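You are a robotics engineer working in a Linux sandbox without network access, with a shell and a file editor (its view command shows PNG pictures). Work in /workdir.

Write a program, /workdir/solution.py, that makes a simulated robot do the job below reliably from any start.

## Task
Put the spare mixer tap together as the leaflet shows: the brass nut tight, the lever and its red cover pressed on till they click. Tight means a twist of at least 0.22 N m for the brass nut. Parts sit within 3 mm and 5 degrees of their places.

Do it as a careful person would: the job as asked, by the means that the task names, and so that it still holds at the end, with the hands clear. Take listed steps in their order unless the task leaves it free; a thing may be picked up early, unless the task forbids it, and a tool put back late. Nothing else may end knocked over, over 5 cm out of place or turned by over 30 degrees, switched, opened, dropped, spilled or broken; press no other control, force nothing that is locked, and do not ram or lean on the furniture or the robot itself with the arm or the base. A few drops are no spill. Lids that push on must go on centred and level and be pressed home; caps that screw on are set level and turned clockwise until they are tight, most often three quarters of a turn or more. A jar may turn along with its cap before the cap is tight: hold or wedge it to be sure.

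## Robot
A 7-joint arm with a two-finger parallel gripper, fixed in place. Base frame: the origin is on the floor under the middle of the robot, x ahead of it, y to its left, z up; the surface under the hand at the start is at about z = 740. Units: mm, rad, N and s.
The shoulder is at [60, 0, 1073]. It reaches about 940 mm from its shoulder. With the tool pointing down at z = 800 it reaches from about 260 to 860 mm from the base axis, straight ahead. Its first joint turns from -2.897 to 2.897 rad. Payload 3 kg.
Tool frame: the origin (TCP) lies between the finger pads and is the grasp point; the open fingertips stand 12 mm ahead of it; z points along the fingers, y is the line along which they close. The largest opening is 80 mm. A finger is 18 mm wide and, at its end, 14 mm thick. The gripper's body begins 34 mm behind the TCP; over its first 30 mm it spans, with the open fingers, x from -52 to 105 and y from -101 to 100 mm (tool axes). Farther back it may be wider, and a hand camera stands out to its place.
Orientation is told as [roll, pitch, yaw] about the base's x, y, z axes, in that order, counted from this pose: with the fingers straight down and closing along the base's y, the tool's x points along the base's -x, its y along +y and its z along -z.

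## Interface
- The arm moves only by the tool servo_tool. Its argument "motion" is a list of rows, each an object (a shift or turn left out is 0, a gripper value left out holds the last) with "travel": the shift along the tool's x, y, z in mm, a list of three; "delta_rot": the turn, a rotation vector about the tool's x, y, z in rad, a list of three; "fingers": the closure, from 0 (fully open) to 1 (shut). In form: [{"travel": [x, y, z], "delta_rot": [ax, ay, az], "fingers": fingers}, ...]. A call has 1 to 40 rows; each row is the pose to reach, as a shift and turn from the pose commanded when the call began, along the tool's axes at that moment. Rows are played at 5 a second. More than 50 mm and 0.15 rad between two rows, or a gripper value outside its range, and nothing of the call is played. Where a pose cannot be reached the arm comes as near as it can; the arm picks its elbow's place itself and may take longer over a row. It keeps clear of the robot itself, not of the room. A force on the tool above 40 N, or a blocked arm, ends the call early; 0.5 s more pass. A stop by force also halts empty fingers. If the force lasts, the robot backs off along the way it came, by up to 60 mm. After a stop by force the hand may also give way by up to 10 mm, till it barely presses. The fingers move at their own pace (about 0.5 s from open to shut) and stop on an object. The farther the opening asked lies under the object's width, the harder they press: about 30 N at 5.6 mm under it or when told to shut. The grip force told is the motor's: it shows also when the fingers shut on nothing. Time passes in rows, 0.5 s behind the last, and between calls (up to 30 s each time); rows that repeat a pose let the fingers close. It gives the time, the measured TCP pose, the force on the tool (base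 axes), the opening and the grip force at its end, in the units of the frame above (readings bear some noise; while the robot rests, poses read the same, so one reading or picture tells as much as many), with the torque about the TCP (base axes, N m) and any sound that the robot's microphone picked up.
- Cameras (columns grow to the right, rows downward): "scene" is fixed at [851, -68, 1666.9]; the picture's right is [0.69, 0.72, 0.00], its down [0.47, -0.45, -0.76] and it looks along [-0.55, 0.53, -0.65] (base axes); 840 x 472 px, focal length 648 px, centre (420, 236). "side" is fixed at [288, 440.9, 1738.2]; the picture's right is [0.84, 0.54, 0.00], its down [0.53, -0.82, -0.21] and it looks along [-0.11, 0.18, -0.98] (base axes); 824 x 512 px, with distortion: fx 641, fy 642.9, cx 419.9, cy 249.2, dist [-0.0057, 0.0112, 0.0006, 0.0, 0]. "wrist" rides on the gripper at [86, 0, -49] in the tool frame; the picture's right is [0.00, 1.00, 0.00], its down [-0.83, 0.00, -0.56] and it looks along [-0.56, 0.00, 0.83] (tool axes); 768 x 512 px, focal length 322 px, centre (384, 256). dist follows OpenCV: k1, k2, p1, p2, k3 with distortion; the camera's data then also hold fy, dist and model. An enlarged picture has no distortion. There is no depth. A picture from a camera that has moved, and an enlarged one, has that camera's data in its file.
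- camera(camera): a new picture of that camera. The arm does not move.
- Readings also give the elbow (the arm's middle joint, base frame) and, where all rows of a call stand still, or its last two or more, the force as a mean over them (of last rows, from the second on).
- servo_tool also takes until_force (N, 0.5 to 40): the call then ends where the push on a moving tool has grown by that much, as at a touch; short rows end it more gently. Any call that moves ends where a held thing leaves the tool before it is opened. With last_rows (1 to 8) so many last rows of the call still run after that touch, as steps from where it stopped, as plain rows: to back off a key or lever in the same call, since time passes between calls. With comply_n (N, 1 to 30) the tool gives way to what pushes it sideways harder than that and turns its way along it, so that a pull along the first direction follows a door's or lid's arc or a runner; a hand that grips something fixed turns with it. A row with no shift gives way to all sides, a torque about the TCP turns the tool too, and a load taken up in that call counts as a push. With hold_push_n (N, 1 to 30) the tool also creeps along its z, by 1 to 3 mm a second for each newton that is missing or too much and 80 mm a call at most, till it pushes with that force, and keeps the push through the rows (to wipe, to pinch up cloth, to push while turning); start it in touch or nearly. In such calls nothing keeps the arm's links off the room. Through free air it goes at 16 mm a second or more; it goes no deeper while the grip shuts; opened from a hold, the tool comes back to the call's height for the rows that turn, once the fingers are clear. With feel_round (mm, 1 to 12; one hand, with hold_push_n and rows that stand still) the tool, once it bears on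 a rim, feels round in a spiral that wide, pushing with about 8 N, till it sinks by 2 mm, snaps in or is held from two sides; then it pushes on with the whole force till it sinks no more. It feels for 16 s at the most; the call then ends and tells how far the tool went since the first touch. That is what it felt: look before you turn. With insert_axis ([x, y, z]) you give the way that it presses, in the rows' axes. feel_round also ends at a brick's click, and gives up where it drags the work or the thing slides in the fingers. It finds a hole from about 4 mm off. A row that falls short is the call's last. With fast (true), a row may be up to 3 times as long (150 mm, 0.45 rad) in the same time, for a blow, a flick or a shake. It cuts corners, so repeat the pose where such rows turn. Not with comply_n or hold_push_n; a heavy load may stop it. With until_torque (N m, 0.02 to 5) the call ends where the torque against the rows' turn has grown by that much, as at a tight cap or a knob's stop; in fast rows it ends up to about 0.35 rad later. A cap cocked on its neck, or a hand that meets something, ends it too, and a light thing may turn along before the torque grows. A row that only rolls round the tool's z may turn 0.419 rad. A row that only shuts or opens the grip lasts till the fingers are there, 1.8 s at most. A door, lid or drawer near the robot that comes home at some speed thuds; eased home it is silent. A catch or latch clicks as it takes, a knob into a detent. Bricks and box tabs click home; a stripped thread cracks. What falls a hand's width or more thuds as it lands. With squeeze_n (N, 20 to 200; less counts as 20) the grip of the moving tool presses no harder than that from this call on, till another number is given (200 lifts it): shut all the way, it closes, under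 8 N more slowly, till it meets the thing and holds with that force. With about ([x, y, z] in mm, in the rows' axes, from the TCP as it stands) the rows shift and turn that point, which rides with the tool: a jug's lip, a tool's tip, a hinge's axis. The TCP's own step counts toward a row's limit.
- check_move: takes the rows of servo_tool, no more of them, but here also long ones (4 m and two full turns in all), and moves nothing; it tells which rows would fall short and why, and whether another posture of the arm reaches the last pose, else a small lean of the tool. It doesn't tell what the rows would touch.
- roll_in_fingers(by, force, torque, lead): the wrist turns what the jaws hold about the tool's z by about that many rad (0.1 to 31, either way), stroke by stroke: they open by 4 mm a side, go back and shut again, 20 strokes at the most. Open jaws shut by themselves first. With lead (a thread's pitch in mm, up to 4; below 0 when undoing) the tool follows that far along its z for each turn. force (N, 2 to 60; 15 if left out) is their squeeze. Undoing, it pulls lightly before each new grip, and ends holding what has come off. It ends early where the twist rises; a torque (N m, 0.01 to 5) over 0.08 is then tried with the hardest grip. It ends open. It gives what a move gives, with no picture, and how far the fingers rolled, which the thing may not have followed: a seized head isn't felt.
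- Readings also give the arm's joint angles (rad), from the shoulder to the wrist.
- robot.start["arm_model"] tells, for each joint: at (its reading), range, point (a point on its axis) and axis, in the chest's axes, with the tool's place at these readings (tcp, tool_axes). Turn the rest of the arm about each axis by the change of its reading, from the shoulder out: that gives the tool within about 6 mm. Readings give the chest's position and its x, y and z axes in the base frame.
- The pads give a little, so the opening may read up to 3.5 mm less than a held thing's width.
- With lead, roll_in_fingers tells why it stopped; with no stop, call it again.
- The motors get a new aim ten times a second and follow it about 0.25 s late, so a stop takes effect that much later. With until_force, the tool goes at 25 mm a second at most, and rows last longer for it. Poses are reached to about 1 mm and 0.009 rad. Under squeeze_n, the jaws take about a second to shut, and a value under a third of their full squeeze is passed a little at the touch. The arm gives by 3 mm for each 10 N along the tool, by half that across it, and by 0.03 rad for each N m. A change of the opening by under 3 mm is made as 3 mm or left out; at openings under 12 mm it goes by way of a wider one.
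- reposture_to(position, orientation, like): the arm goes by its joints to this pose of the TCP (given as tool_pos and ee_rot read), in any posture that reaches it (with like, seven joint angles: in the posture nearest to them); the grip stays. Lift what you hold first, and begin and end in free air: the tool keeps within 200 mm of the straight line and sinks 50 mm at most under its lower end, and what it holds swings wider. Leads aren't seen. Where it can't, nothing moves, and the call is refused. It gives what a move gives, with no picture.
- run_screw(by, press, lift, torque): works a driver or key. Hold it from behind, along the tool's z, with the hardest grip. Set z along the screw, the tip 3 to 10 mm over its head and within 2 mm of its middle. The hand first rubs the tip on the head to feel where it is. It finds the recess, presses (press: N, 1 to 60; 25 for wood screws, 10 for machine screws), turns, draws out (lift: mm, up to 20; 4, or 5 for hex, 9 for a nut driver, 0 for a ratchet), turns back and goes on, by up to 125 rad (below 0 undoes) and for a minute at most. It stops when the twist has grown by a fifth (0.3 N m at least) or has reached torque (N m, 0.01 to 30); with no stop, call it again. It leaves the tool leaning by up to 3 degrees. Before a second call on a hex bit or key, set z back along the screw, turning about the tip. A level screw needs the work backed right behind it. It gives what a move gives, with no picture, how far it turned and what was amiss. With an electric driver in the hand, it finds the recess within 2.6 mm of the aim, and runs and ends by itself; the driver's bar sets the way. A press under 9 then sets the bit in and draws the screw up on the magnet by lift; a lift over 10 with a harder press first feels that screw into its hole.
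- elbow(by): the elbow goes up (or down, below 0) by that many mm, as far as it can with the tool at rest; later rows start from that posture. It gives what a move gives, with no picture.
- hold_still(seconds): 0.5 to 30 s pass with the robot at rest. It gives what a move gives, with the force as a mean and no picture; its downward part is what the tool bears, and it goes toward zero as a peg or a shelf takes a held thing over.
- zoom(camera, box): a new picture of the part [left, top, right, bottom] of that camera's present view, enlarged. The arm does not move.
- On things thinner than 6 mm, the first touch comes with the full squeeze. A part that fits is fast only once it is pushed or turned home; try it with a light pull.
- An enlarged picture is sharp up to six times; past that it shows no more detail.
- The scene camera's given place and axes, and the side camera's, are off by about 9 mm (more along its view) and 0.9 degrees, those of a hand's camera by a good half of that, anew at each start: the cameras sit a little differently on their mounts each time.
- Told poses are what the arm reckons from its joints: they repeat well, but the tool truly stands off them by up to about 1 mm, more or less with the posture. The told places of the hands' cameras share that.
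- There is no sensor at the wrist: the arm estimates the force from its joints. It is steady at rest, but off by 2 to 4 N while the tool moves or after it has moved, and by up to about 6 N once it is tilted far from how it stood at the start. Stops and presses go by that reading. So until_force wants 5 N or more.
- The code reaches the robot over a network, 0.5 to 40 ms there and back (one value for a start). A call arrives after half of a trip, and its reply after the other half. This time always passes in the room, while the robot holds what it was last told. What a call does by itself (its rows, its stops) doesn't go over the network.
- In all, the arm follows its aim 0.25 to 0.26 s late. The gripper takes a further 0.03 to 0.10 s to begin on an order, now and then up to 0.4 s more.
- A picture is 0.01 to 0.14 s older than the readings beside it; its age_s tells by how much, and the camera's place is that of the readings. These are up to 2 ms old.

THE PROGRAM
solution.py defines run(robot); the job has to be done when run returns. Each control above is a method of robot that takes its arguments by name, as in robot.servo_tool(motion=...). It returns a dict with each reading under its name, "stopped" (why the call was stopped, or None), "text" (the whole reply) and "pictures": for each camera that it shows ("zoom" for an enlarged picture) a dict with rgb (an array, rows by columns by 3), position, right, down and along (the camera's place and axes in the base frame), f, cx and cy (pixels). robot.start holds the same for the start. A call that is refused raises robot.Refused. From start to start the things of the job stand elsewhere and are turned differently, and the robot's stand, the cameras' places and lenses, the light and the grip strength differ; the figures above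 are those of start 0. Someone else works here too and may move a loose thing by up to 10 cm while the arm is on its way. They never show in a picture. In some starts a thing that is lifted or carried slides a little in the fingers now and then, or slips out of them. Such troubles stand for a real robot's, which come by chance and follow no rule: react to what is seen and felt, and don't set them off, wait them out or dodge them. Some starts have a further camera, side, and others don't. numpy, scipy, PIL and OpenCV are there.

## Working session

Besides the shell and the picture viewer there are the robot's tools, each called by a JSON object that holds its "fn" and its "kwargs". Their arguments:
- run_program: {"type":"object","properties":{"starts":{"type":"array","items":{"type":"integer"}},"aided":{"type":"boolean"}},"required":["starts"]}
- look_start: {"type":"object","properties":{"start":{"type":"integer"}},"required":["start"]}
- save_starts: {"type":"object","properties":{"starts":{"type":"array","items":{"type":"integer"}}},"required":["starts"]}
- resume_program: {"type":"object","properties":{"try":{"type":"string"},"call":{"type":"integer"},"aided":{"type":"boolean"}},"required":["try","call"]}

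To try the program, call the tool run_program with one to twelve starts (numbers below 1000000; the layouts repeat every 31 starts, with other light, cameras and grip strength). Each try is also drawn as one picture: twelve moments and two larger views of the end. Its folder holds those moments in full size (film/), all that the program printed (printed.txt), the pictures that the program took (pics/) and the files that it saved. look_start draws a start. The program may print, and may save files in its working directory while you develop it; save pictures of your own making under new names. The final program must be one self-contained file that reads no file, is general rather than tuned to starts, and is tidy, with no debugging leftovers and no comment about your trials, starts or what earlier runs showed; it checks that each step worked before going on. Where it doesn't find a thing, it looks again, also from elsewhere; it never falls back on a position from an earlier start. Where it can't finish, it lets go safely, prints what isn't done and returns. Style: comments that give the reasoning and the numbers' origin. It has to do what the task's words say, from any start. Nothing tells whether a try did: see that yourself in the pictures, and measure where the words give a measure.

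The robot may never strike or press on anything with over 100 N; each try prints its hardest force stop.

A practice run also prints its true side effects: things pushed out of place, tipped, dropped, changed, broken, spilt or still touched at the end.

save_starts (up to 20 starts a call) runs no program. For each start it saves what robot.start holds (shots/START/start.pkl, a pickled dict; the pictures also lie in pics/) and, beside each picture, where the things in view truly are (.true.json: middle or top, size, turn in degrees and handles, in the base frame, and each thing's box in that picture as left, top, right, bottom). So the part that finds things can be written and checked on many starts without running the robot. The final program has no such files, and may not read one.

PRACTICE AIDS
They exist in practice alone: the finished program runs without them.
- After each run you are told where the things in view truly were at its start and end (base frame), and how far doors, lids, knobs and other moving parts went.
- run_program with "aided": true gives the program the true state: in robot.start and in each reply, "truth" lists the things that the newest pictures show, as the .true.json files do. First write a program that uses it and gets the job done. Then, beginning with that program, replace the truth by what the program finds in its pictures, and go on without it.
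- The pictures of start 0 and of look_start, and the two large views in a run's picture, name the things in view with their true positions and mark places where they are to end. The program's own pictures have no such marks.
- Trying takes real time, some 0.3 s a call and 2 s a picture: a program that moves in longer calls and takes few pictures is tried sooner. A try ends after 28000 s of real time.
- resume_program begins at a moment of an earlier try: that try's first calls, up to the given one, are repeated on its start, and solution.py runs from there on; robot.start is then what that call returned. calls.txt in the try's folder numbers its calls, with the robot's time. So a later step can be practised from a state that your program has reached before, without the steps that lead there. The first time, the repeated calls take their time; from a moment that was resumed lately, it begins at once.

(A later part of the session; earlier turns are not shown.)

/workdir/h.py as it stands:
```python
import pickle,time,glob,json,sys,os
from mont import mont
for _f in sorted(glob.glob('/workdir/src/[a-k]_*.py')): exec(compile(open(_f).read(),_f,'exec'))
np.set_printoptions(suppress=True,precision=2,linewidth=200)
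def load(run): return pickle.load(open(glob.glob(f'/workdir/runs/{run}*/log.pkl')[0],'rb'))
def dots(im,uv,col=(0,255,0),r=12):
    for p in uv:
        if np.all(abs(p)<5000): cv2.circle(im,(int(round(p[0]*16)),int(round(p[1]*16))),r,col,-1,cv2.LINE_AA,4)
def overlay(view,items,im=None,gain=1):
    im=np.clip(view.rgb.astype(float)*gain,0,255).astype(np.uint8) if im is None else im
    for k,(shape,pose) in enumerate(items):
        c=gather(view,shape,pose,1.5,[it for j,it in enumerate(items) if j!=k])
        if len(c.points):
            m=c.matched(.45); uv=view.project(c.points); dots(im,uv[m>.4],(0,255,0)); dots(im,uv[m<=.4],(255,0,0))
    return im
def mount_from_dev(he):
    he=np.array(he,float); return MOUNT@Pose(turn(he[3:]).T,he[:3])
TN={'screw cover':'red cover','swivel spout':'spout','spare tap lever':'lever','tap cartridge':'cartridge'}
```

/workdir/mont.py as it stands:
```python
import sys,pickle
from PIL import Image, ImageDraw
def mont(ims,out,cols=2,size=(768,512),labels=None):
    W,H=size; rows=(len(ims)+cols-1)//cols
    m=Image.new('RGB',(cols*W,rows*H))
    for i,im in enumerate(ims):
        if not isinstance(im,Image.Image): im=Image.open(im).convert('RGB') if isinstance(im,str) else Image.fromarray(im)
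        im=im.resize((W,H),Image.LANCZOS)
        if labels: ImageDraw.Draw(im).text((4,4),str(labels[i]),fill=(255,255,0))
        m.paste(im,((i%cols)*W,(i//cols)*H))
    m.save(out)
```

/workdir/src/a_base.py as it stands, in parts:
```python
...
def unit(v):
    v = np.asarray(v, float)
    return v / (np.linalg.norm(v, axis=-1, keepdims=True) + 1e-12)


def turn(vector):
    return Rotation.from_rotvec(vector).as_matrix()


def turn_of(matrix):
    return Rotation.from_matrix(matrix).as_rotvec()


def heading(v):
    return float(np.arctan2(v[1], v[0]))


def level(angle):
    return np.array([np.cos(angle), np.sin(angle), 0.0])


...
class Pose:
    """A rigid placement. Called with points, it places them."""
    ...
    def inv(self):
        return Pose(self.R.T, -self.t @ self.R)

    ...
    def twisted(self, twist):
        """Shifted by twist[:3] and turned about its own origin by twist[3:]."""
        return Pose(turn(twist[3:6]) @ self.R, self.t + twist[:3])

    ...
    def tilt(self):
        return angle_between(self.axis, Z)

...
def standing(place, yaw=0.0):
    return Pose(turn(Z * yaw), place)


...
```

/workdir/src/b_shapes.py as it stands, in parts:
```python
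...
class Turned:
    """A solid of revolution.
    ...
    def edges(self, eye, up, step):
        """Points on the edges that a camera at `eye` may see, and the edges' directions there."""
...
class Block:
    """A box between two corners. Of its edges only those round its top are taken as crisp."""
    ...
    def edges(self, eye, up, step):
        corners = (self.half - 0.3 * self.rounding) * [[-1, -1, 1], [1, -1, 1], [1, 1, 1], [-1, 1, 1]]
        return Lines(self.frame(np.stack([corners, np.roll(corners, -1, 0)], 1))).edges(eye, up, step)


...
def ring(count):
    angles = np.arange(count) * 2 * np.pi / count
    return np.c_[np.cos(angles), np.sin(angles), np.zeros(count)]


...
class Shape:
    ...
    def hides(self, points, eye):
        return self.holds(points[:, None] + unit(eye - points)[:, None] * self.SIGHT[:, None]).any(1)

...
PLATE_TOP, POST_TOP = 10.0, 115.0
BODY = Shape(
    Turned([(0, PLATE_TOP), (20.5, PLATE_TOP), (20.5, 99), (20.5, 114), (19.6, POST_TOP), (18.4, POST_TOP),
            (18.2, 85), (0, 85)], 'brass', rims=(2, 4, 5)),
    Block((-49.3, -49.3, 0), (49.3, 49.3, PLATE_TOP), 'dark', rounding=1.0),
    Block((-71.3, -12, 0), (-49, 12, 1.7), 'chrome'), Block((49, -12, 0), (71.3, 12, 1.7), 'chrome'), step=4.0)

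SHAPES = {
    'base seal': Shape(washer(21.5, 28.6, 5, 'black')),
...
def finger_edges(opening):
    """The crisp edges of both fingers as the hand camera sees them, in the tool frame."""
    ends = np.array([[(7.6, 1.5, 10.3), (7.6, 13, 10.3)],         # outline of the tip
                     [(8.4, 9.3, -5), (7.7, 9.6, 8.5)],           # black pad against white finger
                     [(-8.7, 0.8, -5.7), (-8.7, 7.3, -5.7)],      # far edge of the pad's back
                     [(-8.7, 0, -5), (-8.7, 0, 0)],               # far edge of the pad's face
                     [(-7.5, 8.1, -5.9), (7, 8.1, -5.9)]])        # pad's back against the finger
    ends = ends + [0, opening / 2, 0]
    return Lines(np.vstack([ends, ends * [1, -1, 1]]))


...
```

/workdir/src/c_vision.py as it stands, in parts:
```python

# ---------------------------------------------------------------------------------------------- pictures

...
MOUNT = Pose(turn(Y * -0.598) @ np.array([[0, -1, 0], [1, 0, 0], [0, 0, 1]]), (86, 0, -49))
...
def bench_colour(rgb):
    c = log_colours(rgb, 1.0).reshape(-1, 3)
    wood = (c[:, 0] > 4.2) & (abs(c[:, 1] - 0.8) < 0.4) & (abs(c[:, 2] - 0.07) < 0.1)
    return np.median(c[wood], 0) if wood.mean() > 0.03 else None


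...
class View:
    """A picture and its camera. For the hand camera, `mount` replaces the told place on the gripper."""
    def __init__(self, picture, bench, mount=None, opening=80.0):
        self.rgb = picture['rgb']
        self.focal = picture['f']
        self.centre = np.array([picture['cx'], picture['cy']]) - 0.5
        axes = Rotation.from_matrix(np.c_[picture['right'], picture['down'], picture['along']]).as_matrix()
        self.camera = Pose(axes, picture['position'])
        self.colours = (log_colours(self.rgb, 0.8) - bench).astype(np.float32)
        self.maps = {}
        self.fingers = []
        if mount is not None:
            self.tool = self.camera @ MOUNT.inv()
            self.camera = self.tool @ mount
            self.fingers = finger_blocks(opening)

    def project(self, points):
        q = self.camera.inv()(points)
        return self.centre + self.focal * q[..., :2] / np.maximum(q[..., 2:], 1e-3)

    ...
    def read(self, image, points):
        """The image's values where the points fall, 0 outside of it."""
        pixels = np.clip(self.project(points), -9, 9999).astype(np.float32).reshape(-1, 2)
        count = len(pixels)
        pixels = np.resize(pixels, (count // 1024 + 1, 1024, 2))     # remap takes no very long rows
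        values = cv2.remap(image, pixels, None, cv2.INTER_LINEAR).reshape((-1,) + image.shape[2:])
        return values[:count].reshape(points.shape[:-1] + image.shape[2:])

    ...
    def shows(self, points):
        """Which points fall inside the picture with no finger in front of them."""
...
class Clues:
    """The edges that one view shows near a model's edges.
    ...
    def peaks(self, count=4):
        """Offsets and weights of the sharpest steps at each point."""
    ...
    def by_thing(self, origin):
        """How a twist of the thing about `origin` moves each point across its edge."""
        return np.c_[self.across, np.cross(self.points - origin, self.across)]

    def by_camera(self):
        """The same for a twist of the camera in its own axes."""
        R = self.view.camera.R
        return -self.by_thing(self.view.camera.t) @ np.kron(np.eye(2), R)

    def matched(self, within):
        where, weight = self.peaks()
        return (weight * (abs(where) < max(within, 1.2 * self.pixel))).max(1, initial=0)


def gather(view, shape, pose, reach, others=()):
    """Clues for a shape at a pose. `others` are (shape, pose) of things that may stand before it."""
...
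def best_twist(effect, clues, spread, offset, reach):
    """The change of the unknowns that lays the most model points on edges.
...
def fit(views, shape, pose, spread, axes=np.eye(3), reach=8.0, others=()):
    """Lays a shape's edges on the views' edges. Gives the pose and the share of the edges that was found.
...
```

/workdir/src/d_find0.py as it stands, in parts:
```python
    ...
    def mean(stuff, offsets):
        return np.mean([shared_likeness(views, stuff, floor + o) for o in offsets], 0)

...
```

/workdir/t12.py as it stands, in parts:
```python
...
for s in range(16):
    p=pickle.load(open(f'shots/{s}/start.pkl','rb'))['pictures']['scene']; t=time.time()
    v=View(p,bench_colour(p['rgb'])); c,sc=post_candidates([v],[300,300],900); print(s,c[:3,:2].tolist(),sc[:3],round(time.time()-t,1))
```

View /workdir/pics/a.png

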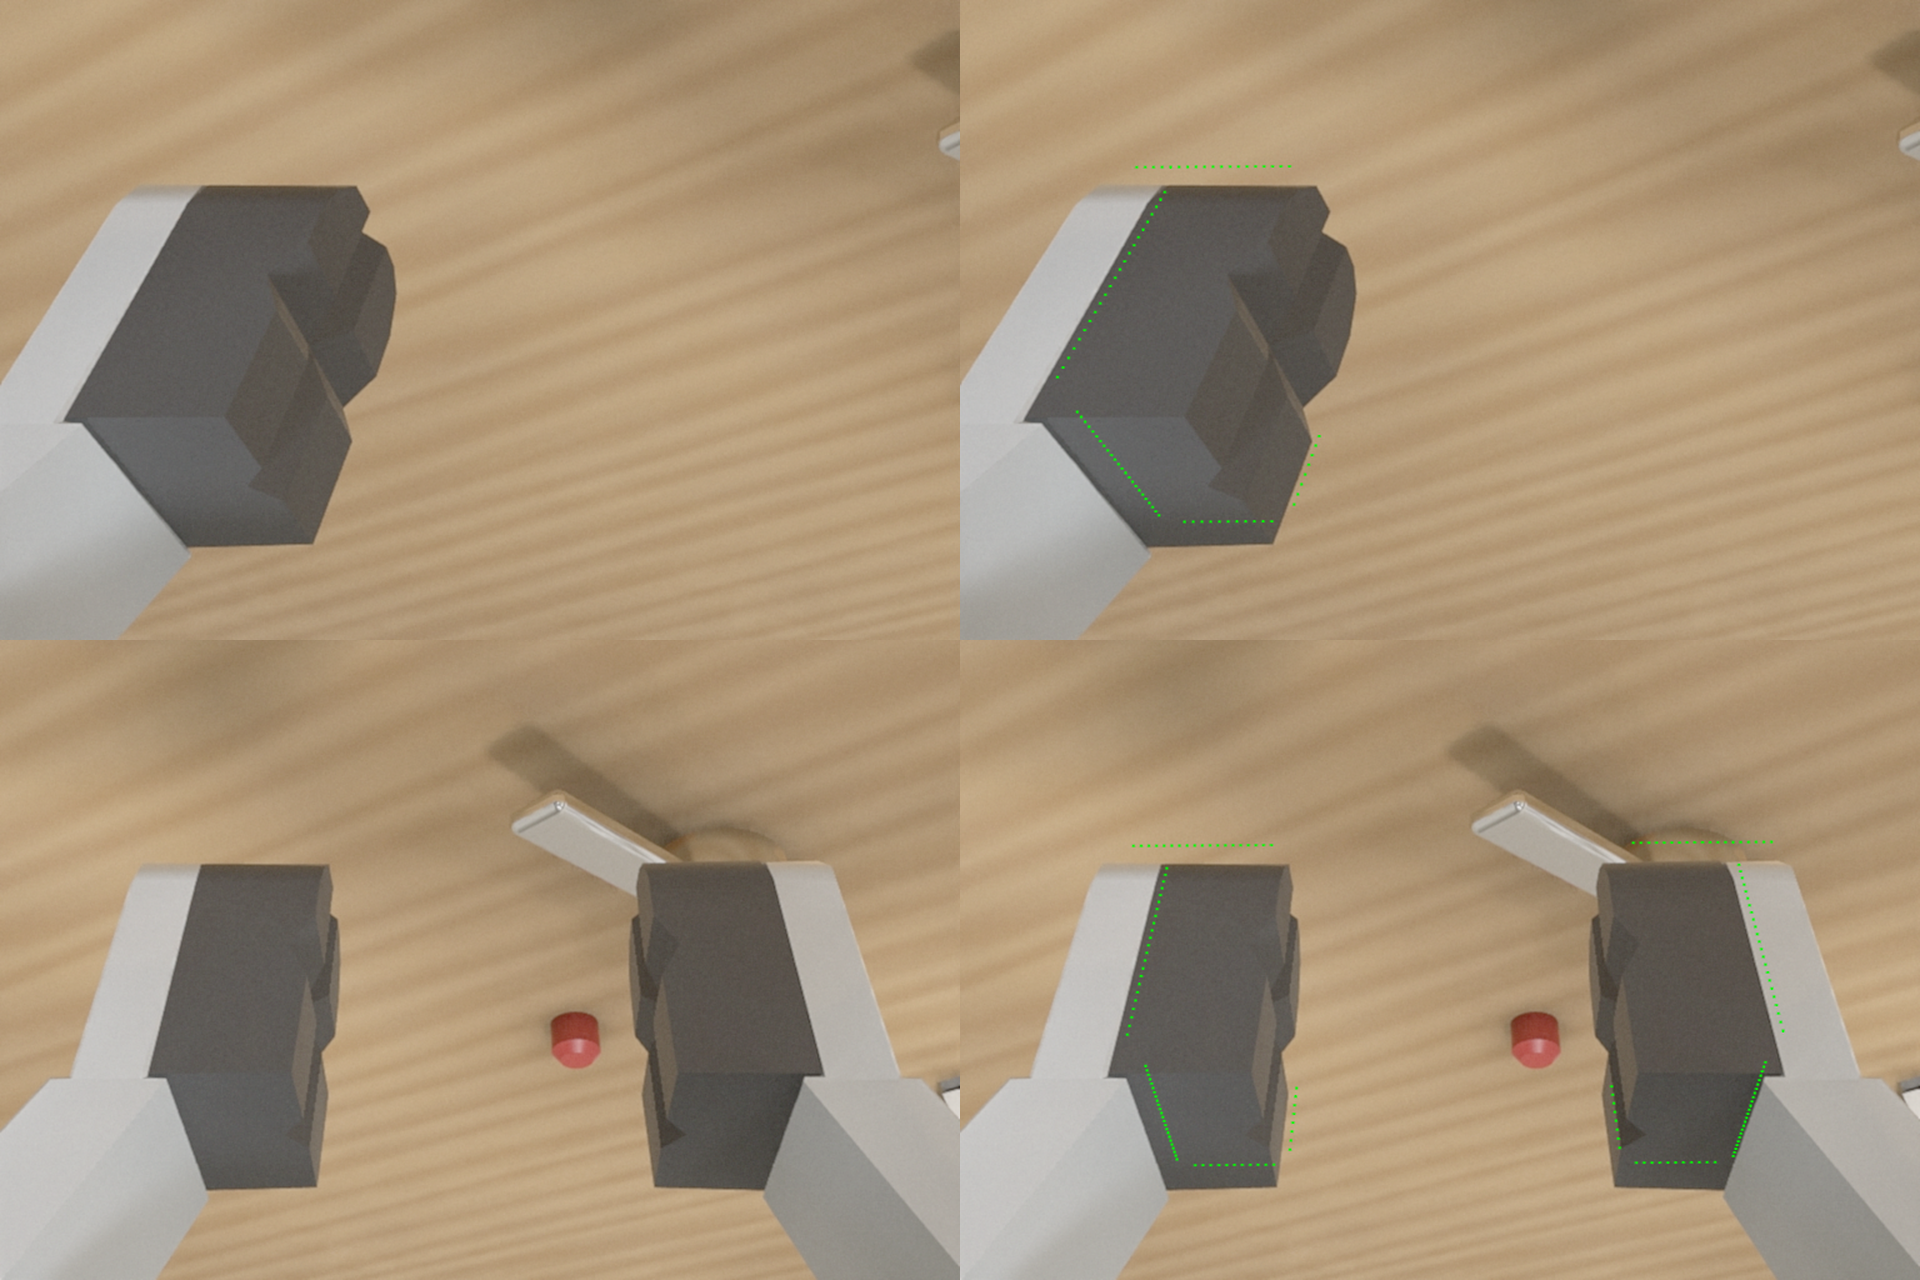

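```bash
cd /workdir; python - <<'E'
s=open('src/b_shapes.py').read()
a=s.index("    Turned([(0, PLATE_TOP), (20.5"); b=s.index("    Block((-49.3")
s=s[:a]+"""    Turned([(0, PLATE_TOP), (20.7, PLATE_TOP), (20.7, 99), (20.7, 114), (18.1, 114), (18.1, 85), (0, 85)], 'brass',
           rims=(2, 3, 4)),
"""+s[b:]
open('src/b_shapes.py','w').write(s)
E
cat >> src/c_vision.py <<'E'


def calibrate(views, finger_view, body, mount):
    """Finds the camera's true place on the gripper together with the tap body's pose.

    The fingers pin the camera down where parts will be held; the body, seen from all sides, fixes its tilt.
    The task puts the camera's error at some 5 mm and 0.009 rad.
    """
    def remount():
        for view in views + [finger_view]:
            view.camera = view.tool @ mount

    points, along = finger_edges(finger_view.opening).edges(None, None, 0.4)
    points, along = finger_view.tool(points), along @ finger_view.tool.R.T
    spread = np.array([4, 4, 7, 0.008, 0.008, 0.008, 10, 10, 1.5, 0.1])
    offset = np.zeros(10)
    for stage, reach in enumerate((12, 8, 5, 3, 1.5, 3, 3, 2, 1.5, 1.2, 1.2)):
        remount()
        clues = [Clues(finger_view, points, along, reach)]
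        effect = [np.c_[clues[0].by_camera(), np.zeros((len(points), 4))]]
        if stage == 5:
            body = fit(views, BODY, body, [8, 8, 1, 0, 0, 0.1], reach=14)[0]
        if stage >= 5:
            clues += [gather(v, BODY, body, reach) for v in views]
            effect += [np.c_[c.by_camera(), c.by_thing(body.t)[:, [0, 1, 2, 5]]] for c in clues[1:]]
        change = best_twist(np.vstack(effect), clues, spread, offset, reach)
        offset += change
        mount = mount @ Pose(turn(change[3:6]), change[:3])
        body = body.twisted(np.r_[change[6:9], 0, 0, change[9]])
    remount()
    found = [Clues(finger_view, points, along, 1.2).matched(0.45).mean(),
             np.mean([gather(v, BODY, body, 1.5).matched(0.6).mean() for v in views])]
    return mount, body, min(found)
E
sed -i 's/        self.fingers = \[\]/        self.fingers, self.opening = [], opening/' src/c_vision.py
cat > t18.py <<'E'
exec(open('h.py').read())
POST={0:(231,618),1:(186,612),3:(594,-144),4:(660,12)}; YAW={0:0,1:0,3:-1.5,4:-1.57}
out={}; ims=[]
for s in POST:
    L=load(f'006_start{s}'); bench=bench_colour(pickle.load(open(f'shots/{s}/start.pkl','rb'))['pictures']['wrist']['rgb'])
    for k in (0,1):
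        V=[View(d,bench,MOUNT,d['w']) for d in L if d['tag']=='post']; F=[View(d,bench,MOUNT,d['w']) for d in L if d['tag']=='fingers']
        t=time.time(); m,b,q=calibrate(V,F[k],standing((*POST[s],740),YAW[s]),MOUNT); e=MOUNT.inv()@m
        print(s,k,e.t,turn_of(e.R)*1000,b.t,round(b.yaw,3),round(q,2),round(time.time()-t,1))
    out[s]=(m.R,m.t,b.t,b.yaw)
    im=F[1].rgb.copy(); p,a=finger_edges(80).edges(None,None,.6); dots(im,F[1].project(F[1].tool(p)),r=8); ims+=[im,overlay(V[0],[(BODY,b)]),overlay(V[2],[(BODY,b)])]
pickle.dump(out,open('cal.pkl','wb')); mont(ims,'pics/a.png',3,(660,440))
E
python t18.py
```

```text
0 0 [-1.74  0.3   5.69] [3.81 0.72 9.11] [230.93 618.25 739.02] 0.002 0.65 1.3
0 1 [-1.8   0.28  5.69] [3.79 1.13 9.  ] [230.93 618.25 739.  ] 0.002 0.65 1.2
1 0 [ 5.24  1.52 -6.84] [ 8.98 -5.11 -8.8 ] [180.44 618.54 739.44] -0.002 0.63 1.2
1 1 [ 5.1   1.44 -6.82] [ 8.77 -4.25 -9.87] [180.44 618.52 739.39] -0.001 0.62 1.2
3 0 [-4.92 -0.86 -2.36] [-0.1  -0.24  2.71] [ 577.14 -130.28  739.13] -1.572 0.24 1.2
3 1 [-4.91 -0.97 -2.21] [-1.59 -0.25  2.63] [ 579.98 -131.71  739.68] -1.522 0.23 1.2
4 0 [-1.06 -0.55  2.05] [ 9.31 -2.15  2.33] [667.01  20.84 739.61] -1.568 0.66 1.2
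4 1 [-0.71 -0.61  2.18] [ 8.19 -5.62  2.98] [667.29  21.   739.96] -1.569 0.68 1.3
```

```bash
cd /workdir; sed -i 's/3:(594,-144)/3:(582,-130)/; s/3:-1.5,/3:-1.57,/' t18.py; python t18.py | grep '^3'; cat > t19.py <<'E'
exec(open('h.py').read())
from scipy.optimize import least_squares
cal=pickle.load(open('cal.pkl','rb')); cal[9]=(mount_from_dev([-.6,1.3,11.7,-.002,.002,-.007]).R,mount_from_dev([-.6,1.3,11.7,-.002,.002,-.007]).t,np.array([231.8,619.5,740]),0.)
G=dict(r1=20.7,zt=99,z5=114,r4=18.1,z4=114,half=49.3,zp=10,tab=71.3,tw=12,tip=10.3,by=9.45,fz=-5.7,fy=0,sy=8.1)
names=list(G); g0=np.array(list(G.values()),float)
def seg(a,b,n): return np.array(a)+np.outer((np.arange(n)+.5)/n,np.array(b)-a), np.tile(unit(np.array(b,float)-a),(n,1))
def body(g,eye):
    o=ring(90); t=np.cross(Z,o); P=[(o*g['r1']+Z*g['zt'],t),(o*g['r1']+Z*g['z5'],t),(o*g['r4']+Z*g['z4'],t)]
    a=heading(eye); d=np.arccos(g['r1']/np.hypot(*eye[:2]))
    for s in (1,-1): P.append(seg(level(a+s*d)*g['r1']+Z*15,level(a+s*d)*g['r1']+Z*110,40))
    c=np.array([[-1,-1,0],[1,-1,0],[1,1,0],[-1,1,0]])*g['half']+Z*g['zp']
    for i in range(4): P.append(seg(c[i]*.95+c[i-1]*.05,c[i-1]*.95+c[i]*.05,30))
    for s in (1,-1):
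        P.append(seg([s*g['tab'],-10,1.7],[s*g['tab'],10,1.7],8))
        for u in (1,-1): P.append(seg([s*54,u*g['tw'],1.7],[s*69,u*g['tw'],1.7],6))
    return np.vstack([p for p,_ in P]),np.vstack([p for _,p in P]),np.concatenate([[min(k,3) if k<5 else 4 if k<9 else 5]*len(p) for k,(p,_) in enumerate(P)])
def fing(g,w):
    e=np.array([[(7.6,1.5,g['tip']),(7.6,13,g['tip'])],[(8.4,g['by']-.15,-5),(7.7,g['by']+.15,8.5)],[(-8.7,.8,g['fz']),(-8.7,7.3,g['fz'])],[(-8.7,g['fy'],-5),(-8.7,g['fy'],0)],[(-7.5,g['sy'],-5.9),(7,g['sy'],-5.9)]])+[0,w/2,0]
    P=[seg(a,b,15) for a,b in np.vstack([e,e*[1,-1,1]])]
    return np.vstack([p for p,_ in P]),np.vstack([p for _,p in P]),np.repeat(np.arange(10)%5+6,15)
S=[0,1,3,4,9]; items=[]
for si,s in enumerate(S):
    bench=bench_colour(pickle.load(open(f'shots/{s}/start.pkl','rb'))['pictures']['wrist']['rgb']); m=Pose(*cal[s][:2])
    if s==9:
        L=load('004')[:10]+[load('005')[14]]; [d.update(tag='post') for d in L]; F=load('005')[:4]; [d.update(tag='fingers') for d in F]; L+=F
    else: L=load(f'006_start{s}')
    for d in L: items.append((si,d['tag'],View(d,bench,m,80 if d['w']>79 else round(d['w']))))
ng=len(g0); ns=len(S); x=np.r_[g0,np.zeros(ns*10+len(items)*6)]
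def state(x,k):
    si,tag,v=items[k]; g=dict(zip(names,x[:ng])); p=x[ng+10*si:ng+10*si+10]; e=x[ng+10*ns+6*k:][:6]; c=cal[S[si]]
    m=Pose(*c[:2])@Pose(turn(p[3:6]/1000),p[:3]); b=standing(c[2]+p[6:9],c[3]+p[9]/1000)
    if tag=='fingers': P,A,cl=fing(g,v.opening); return v.tool@m,v.tool(P),A@v.tool.R.T,cl,b,m
    cam=v.tool.twisted(e*[1,1,1,1e-3,1e-3,1e-3])@m; P,A,cl=body(g,b.inv()(cam.t)); return cam,b(P),A@b.R.T,cl,b,m
for it,reach in enumerate((3,2,1.5,1.2,1,1)):
    cor=[]
    for k,(si,tag,v) in enumerate(items):
        v.camera,P,A,cl,b,m=state(x,k); ok=np.ones(len(P),bool)
        if tag!='fingers':
            ok=v.shows(P)&~BODY.hides(b.inv()(P+unit(v.camera.t-P)*1.5+np.where((cl==3)[:,None],unit((P-b.t)*[1,1,0])*.6,0)),b.inv()(v.camera.t))
        r=reach*(2 if tag=='survey' else 1)
        c=Clues(v,P[ok],A[ok],r); wh,we=c.peaks()
        if not ok.any(): cor.append(None); continue
        j=np.argmax(we*np.exp(-.5*(wh/r*1.5)**2),1); i=np.arange(len(j)); good=we[i,j]>.3
        e=v.project(c.points+c.across*wh[i,j][:,None]); n=unit(v.project(c.points+c.across)-v.project(c.points))
        cor.append((np.flatnonzero(ok)[good],e[good],n[good],c.pixel))
    def one(x,k):
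        if cor[k] is None: return np.zeros(0)
        v=items[k][2]; v.camera,P=state(x,k)[:2]; i,e,n,px=cor[k]; return ((v.project(P[i])-e)*n).sum(1)*px/max(.15,px*.7)
    def prior(x):
        o=[(x[:ng]-g0)/2*3,[(x[names.index('z5')]-114)*30,(x[names.index('zp')]-10)*10]]
        for k,(si,tag,v) in enumerate(items): o.append(x[ng+10*ns+6*k:][:6]/(np.array([.5,.5,.5,.7,.7,.7]) if tag=='survey' or S[si]==9 else np.array([.15,.15,.15,.3,.3,.3]))*3)
        for si in range(ns): o.append([(cal[S[si]][2][2]+x[ng+10*si+8]-740)/.7*3])
        return np.concatenate(o)
    for _ in range(3):
        H=np.eye(len(x))*1e-4; gr=np.zeros(len(x))
        for k,(si,tag,v) in enumerate(items):
            r=one(x,k); idx=np.r_[0:ng,ng+10*si:ng+10*si+10,ng+10*ns+6*k:ng+10*ns+6*k+6]
            if not len(r): continue
            J=np.array([(one(x+.01*(np.arange(len(x))==i),k)-r)/.01 for i in idx]).T; w=1/(1+(r/(1+reach/2))**2)**2
            H[np.ix_(idx,idx)]+=J.T@(J*w[:,None]); gr[idx]+=J.T@(r*w)
        r=prior(x); J=np.array([prior(x+(np.arange(len(x))==i))-r for i in range(len(x))]).T; x=x-np.linalg.solve(H+J.T@J,gr+J.T@r)
    print(dict(zip(names,np.round(x[:ng],2).tolist())))
for k,(si,tag,v) in enumerate(items):
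    if k==0 or items[k-1][0]!=si: e=MOUNT.inv()@state(x,k)[5]; print('==',S[si],e.t,turn_of(e.R)*1000,state(x,k)[4].t,round(state(x,k)[4].yaw,3))
    if cor[k] is not None and tag!='survey':
        r=one(x,k)*max(.15,cor[k][3]*.7); cl=state(x,k)[3][cor[k][0]]; print(tag,x[ng+10*ns+6*k:][:6] if tag=='post' else '',np.array([np.median(abs(r[cl==c])) for c in np.unique(cl)]))
E
python t19.py
```

```text
3 0 [-5.08 -0.87 -2.33] [-0.27  1.63  2.88] [ 576.65 -128.96  739.49] -1.578 0.23 1.2
3 1 [-4.86 -0.65 -2.41] [ 2.26 -0.46  2.79] [ 576.79 -129.42  741.36] -1.579 0.24 1.2
{'r1': 20.68, 'zt': 99.59, 'z5': 113.82, 'r4': 17.98, 'z4': 113.97, 'half': 49.58, 'zp': 10.55, 'tab': 72.07, 'tw': 12.1, 'tip': 10.01, 'by': 9.77, 'fz': -5.9, 'fy': 0.14, 'sy': 8.46}
{'r1': 20.67, 'zt': 99.75, 'z5': 113.74, 'r4': 17.93, 'z4': 113.96, 'half': 49.69, 'zp': 10.57, 'tab': 72.16, 'tw': 12.12, 'tip': 10.15, 'by': 9.62, 'fz': -5.7, 'fy': -0.01, 'sy': 8.16}
{'r1': 20.63, 'zt': 99.82, 'z5': 113.74, 'r4': 17.89, 'z4': 113.97, 'half': 49.77, 'zp': 10.5, 'tab': 72.11, 'tw': 12.13, 'tip': 10.2, 'by': 9.53, 'fz': -5.64, 'fy': -0.08, 'sy': 8.03}
{'r1': 20.6, 'zt': 99.89, 'z5': 113.76, 'r4': 17.87, 'z4': 114.02, 'half': 49.82, 'zp': 10.5, 'tab': 72.09, 'tw': 12.16, 'tip': 10.12, 'by': 9.5, 'fz': -5.7, 'fy': -0.09, 'sy': 8.06}
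{'r1': 20.59, 'zt': 99.9, 'z5': 113.77, 'r4': 17.85, 'z4': 114.05, 'half': 49.83, 'zp': 10.53, 'tab': 72.08, 'tw': 12.21, 'tip': 10.11, 'by': 9.47, 'fz': -5.71, 'fy': -0.1, 'sy': 8.03}
{'r1': 20.58, 'zt': 99.91, 'z5': 113.78, 'r4': 17.85, 'z4': 114.07, 'half': 49.83, 'zp': 10.53, 'tab': 72.08, 'tw': 12.23, 'tip': 10.09, 'by': 9.47, 'fz': -5.72, 'fy': -0.1, 'sy': 8.04}
== 0 [-1.61  0.13  5.88] [ 0.87  0.27 11.35] [230.92 618.31 739.41] -0.002
post [-0.1  -0.04 -0.04  0.01  0.07 -0.01] [0.06 0.2  0.07 0.17 0.12 0.07]
fingers  [0.05 0.03 0.09 0.05 0.01]
post [-0.04 -0.06 -0.07 -0.02  0.03  0.01] [0.09 0.18 0.1  0.21 0.12 0.16]
post [ 0.07  0.07  0.03  0.03 -0.06  0.  ] [0.07 0.14 0.13 0.17 0.09 0.17]
fingers  [0.04 0.06 0.07 0.02 0.03]
post [ 0.07 -0.05  0.06  0.04 -0.03  0.01] [0.05 0.2  0.11 0.2  0.29 0.33]
== 1 [ 5.05  1.54 -6.44] [  7.21  -3.94 -10.41] [180.51 618.57 739.88] -0.001
post [-0.09 -0.   -0.04 -0.02  0.07  0.  ] [0.08 0.24 0.09 0.24 0.26 0.09]
fingers  [0.19 0.01 0.05 0.08 0.04]
post [ 0.11 -0.02 -0.04 -0.02  0.04  0.  ] [0.09 0.16 0.11 0.19 0.13 0.24]
post [ 0.02 -0.07  0.04 -0.03 -0.01 -0.  ] [0.07 0.25 0.16 0.14 0.12 0.1 ]
fingers  [0.14 0.03 0.05 0.08 0.02]
post [-0.04  0.04  0.03  0.04  0.06  0.  ] [0.05 0.27 0.17 0.11 0.09 0.28]
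== 3 [-5.54 -0.54 -2.33] [2.2  4.49 0.76] [ 576.76 -129.69  740.87] -1.585
post [ 0.01  0.04 -0.02  0.02 -0.   -0.  ] [0.62 1.07 0.72 0.38 0.43 0.18]
fingers  [0.05 0.07 0.06 0.06 0.02]
post [ 0.   -0.01  0.01  0.    0.    0.  ] [0.45 0.31 0.55 0.3  0.1 ]
post [ 0.03  0.03 -0.01  0.02 -0.02 -0.01] [0.58 0.76 0.68 0.12 0.19 0.19]
fingers  [0.07 0.07 0.08 0.09 0.03]
post [-0.02 -0.03  0.02 -0.02  0.01  0.  ] [0.6  1.06 0.39 0.45 0.27]
== 4 [-0.56 -0.59  2.38] [ 6.73 -6.12  4.14] [667.3   20.7  739.67] -1.571
post [-0.1   0.1  -0.11  0.02  0.07 -0.  ] [0.07 0.22 0.07 0.22 0.37 0.33]
fingers  [0.06 0.06 0.04 0.03 0.04]
post [-0.08  0.23 -0.01  0.09  0.04  0.01] [0.06 0.13 0.1  0.09 0.13 0.12]
post [ 0.07 -0.02  0.1  -0.06  0.01  0.  ] [0.05 0.11 0.15 0.12 0.06 0.24]
fingers  [0.09 0.07 0.07 0.03 0.02]
post [ 0.07 -0.22  0.04 -0.2  -0.02  0.  ] [0.07 0.31 0.2  0.15 0.12 0.18]
== 9 [ 0.08  0.35 13.02] [ 1.13 -3.75  4.24] [231.91 619.69 739.65] 0.004
post [ 0.33  0.01  0.35 -0.29  0.27 -0.  ] [0.12 0.13 0.09 0.23 0.24 0.36]
post [ 0.47  0.3  -0.25 -0.22  0.14  0.03] [0.06 0.09 0.06 0.14 0.17 0.33]
post [ 0.28 -0.41  0.36 -0.78  0.02 -0.03] [0.19 0.16 0.17 0.21 0.35 0.27]
post [ 0.6  -0.25 -0.21 -0.54  0.02 -0.12] [0.06 0.11 0.07 0.13 0.17]
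post [-0.13  0.49  0.34 -0.28  0.48 -0.1 ] [0.17 0.18 0.14 0.14 0.08 0.28]
post [-0.11  0.57  0.2  -0.07  0.16 -0.04] [0.09 0.08 0.04 0.06 0.22 0.58]
post [-0.25 -0.6  -0.17 -0.2   0.66 -0.06] [0.16 0.18 0.27 0.18 0.09 0.33]
post [-0.1  -0.48 -0.71 -0.47  0.08  0.04] [0.13 0.07 0.03 0.09 0.63 0.67]
post [-0.87 -0.18  0.06 -0.11  0.62  0.37] [0.18 0.36 0.15 0.17 0.13 0.45]
post [-0.69  0.26 -0.14 -0.01  0.33  0.36] [0.1  0.28 0.13 0.08]
post [ 0.47  0.29  0.35 -0.06  0.01  0.03] [0.05 0.21 0.06 0.13 0.15]
fingers  [0.05 0.08 0.05 0.16 0.01]
fingers  [0.07 0.05 0.23 0.24 0.06]
fingers  [0.03 0.07 0.07 0.07 0.02]
fingers  [0.05 0.09 0.06 0.05 0.03]
```

```bash
cd /workdir; python - <<'E'
import json,glob,collections
D=collections.defaultdict(lambda:collections.defaultdict(set))
for s in range(16):
    for f in glob.glob(f'shots/{s}/pics/*.true.json'):
        for t in json.load(open(f))['things']: D[t['name']][tuple(t['size'])].add(s)
for n in D: print(n,dict(D[n]))
E
python - <<'E'
exec(open('/workdir/h.py').read())
cal=pickle.load(open('cal.pkl','rb'))[3]; L=load('006_start3'); ims=[]
for d in [d for d in L if d['tag']=='post']:
    v=View(d,np.array([4.85,.6,.06]),Pose(*cal[:2])); ims.append(overlay(v,[(BODY,standing(cal[2],cal[3]))],gain=1.3))
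mont(ims,'pics/a.png',2,(768,512))
E
```

```text
base seal {(57.0, 57.0, 5.0): {0, 1, 2, 3, 4, 5, 6, 7, 8, 9, 10, 11, 12, 13, 14, 15}}
plinth ring {(59.0, 59.0, 14.0): {0, 1, 2, 3, 4, 5, 6, 7, 8, 9, 10, 11, 12, 13, 14, 15}}
slip ring {(56.0, 56.0, 5.0): {0, 1, 2, 3, 4, 5, 6, 7, 8, 9, 10, 11, 12, 13, 14, 15}}
swivel spout {(202.0, 55.0, 90.0): {0, 1, 2, 3, 4, 5, 6, 7, 8, 9, 10, 11, 12, 13, 14, 15}}
tap cartridge {(35.0, 34.0, 68.0): {0, 1, 2, 3, 4, 5, 6, 7, 8, 9, 10, 11, 12, 13, 14, 15}}
dome cover {(58.0, 58.0, 36.0): {0, 1, 2, 3, 4, 5, 6, 7, 8, 9, 10, 11, 12, 13, 14, 15}}
brass nut {(50.0, 50.0, 17.0): {0, 1, 2, 3, 4, 5, 6, 7, 8, 9, 10, 11, 12, 13, 14, 15}}
spare tap lever {(119.0, 43.0, 36.0): {0, 1, 2, 3, 4, 5, 6, 7, 8, 9, 10, 11, 12, 13, 14, 15}}
screw cover {(18.0, 18.0, 13.0): {0, 1, 2, 3, 4, 5, 6, 7, 8, 9, 10, 11, 12, 13, 14, 15}}
rail knob {(24.0, 23.0, 25.0): {0, 3, 5, 8, 11, 12, 14, 15}}
tap parts board {(170.0, 270.0, 52.0): {0, 3, 7, 8, 9, 10, 11, 12, 14, 15}}
cutlery pot {(55.0, 55.0, 95.0): {0, 3, 11, 12, 15}}
rack base {(300.0, 144.0, 30.0): {3}}
```

View /workdir/pics/a.png

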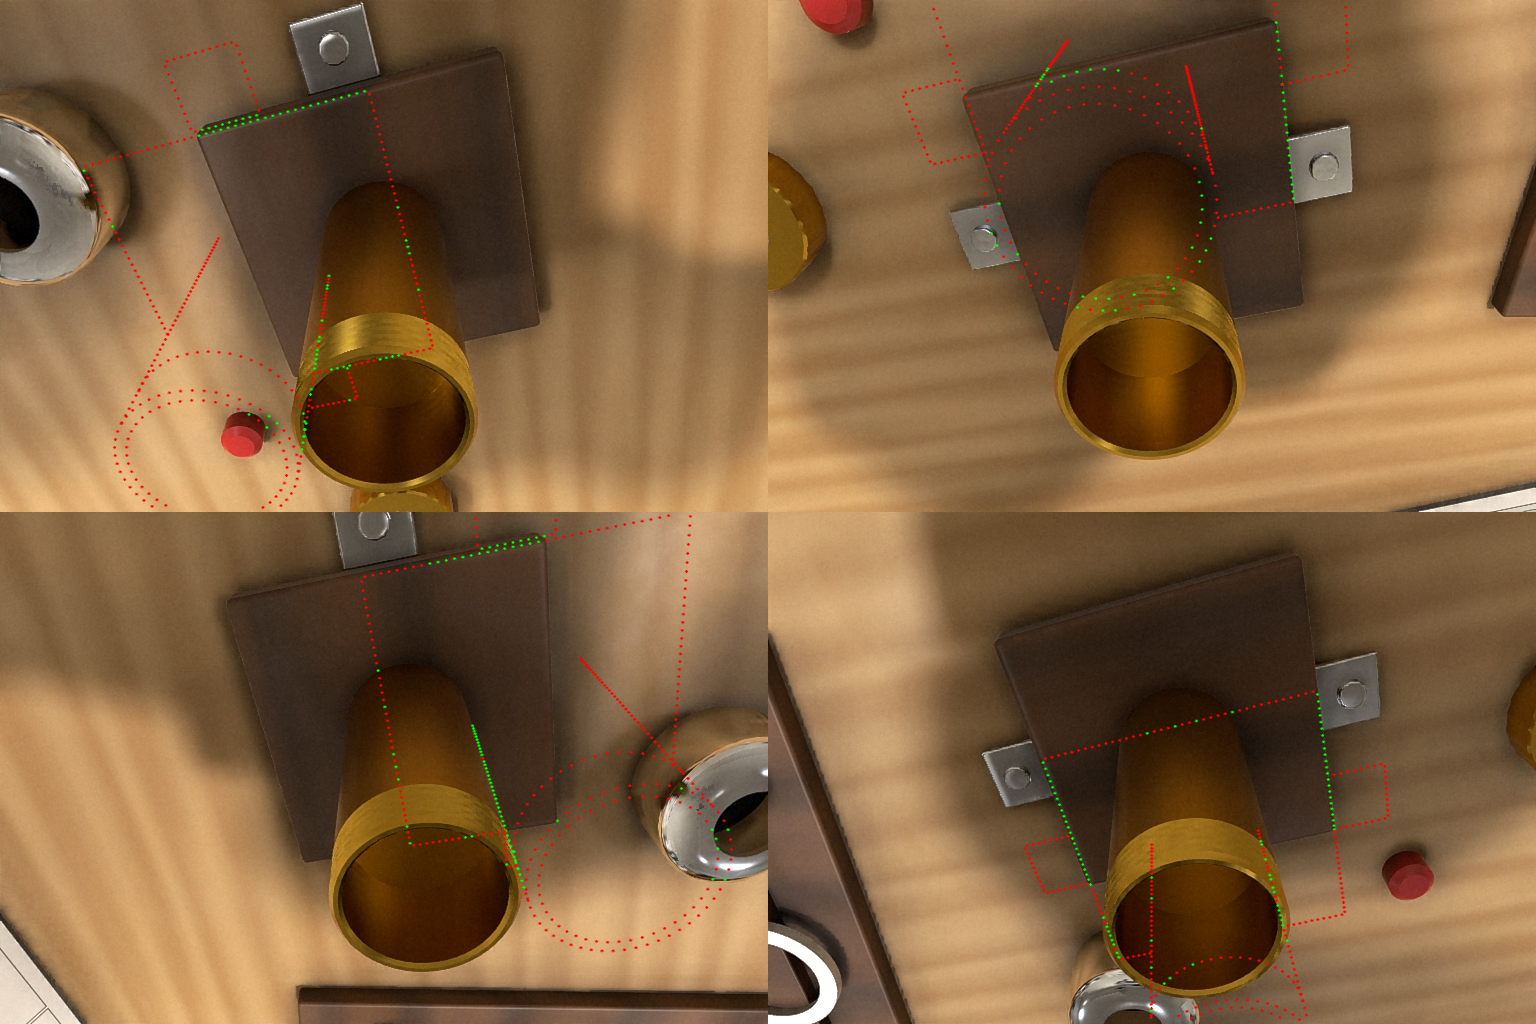

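```bash
cd /workdir; df -h . | tail -1; ls runs/006_start3/pics | head -20; du -sh runs/006_start3/*; head -5 runs/006_start3/calls.txt | cut -c1-200; python - <<'E'
s=open('src/b_shapes.py').read()
a=s.index("    Turned([(0, PLATE_TOP), (20.7"); b=s.index("SHAPES = {")
s=s[:a]+"""    Turned([(0, PLATE_TOP), (20.55, PLATE_TOP), (20.55, 100), (20.55, 113.8), (17.85, 114), (17.85, 85), (0, 85)],
           'brass', rims=(2, 3, 4)),
    Block((-50, -50, 0), (50, 50, 10.6), 'dark', rounding=0.5),
    Block((-72, -12.2, 0), (-49.5, 12.2, 1.7), 'chrome'), Block((49.5, -12.2, 0), (72, 12.2, 1.7), 'chrome'), step=4.0)

"""+s[b:]
s=s.replace("(7.6, 1.5, 10.3), (7.6, 13, 10.3)","(7.6, 1.5, 10.1), (7.6, 13, 10.1)").replace("(-8.7, 0, -5), (-8.7, 0, 0)","(-8.7, -0.1, -5), (-8.7, -0.1, 0)").replace("(-7.5, 8.1, -5.9), (7, 8.1, -5.9)","(-7.5, 8.05, -5.9), (7, 8.05, -5.9)")
open('src/b_shapes.py','w').write(s)
E
sed -i 's/3:(582,-130)/3:(624,-126)/' t18.py; python - <<'E'
import pickle
print([d['pos'] for d in pickle.load(open('/workdir/runs/006_start3/log.pkl','rb')) if d['tag']=='post'])
E
python t18.py
```

```text
/dev/vda        252G  1.7G   80G   3% /
000_scene.json
000_scene.png
000_side.json
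000_side.png
000_wrist.json
000_wrist.png
002_zoom.json
002_zoom.png
005_zoom.json
005_zoom.png
007_zoom.json
007_zoom.png
009_zoom.json
009_zoom.png
012_zoom.json
012_zoom.png
014_zoom.json
014_zoom.png
017_zoom.json
017_zoom.png
4.0K	runs/006_start3/calls.txt
3.4M	runs/006_start3/film
1.2M	runs/006_start3/film.png
14M	runs/006_start3/log.pkl
7.8M	runs/006_start3/pics
8.0K	runs/006_start3/printed.txt
36K	runs/006_start3/solution.py
1 2.8 s servo_tool
2 2.8 s zoom
3 5.0 s servo_tool
4 5.0 s zoom
5 7.0 s servo_tool
[[623.7, -126.4, 915.9], [623.3, -125.7, 915.4], [623.4, -125.7, 915.6], [622.8, -126.4, 914.9]]
0 0 [-1.82  0.37  5.9 ] [2.73 1.42 8.97] [230.93 618.3  739.51] 0.001 0.74 1.4
0 1 [-1.85  0.36  5.91] [2.72 1.56 9.  ] [230.93 618.3  739.49] 0.001 0.74 1.4
1 0 [ 5.34  1.58 -6.55] [ 7.56 -5.74 -8.41] [180.55 618.62 739.93] -0.004 0.74 1.4
1 1 [ 5.21  1.51 -6.53] [ 7.42 -4.91 -9.49] [180.55 618.62 739.87] -0.002 0.74 1.3
3 0 [-5.41 -0.56 -2.25] [1.57 4.42 2.34] [ 618.64 -129.86  740.17] -1.575 0.8 1.4
3 1 [-5.39 -0.55 -2.24] [1.61 4.32 2.35] [ 618.64 -129.86  740.16] -1.575 0.8 1.4
4 0 [-1.1  -0.63  2.32] [ 6.65 -2.04  2.33] [667.2   20.72 739.68] -1.568 0.74 1.3
4 1 [-1.09 -0.62  2.34] [ 6.74 -2.08  2.43] [667.2   20.72 739.66] -1.568 0.73 1.3
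```

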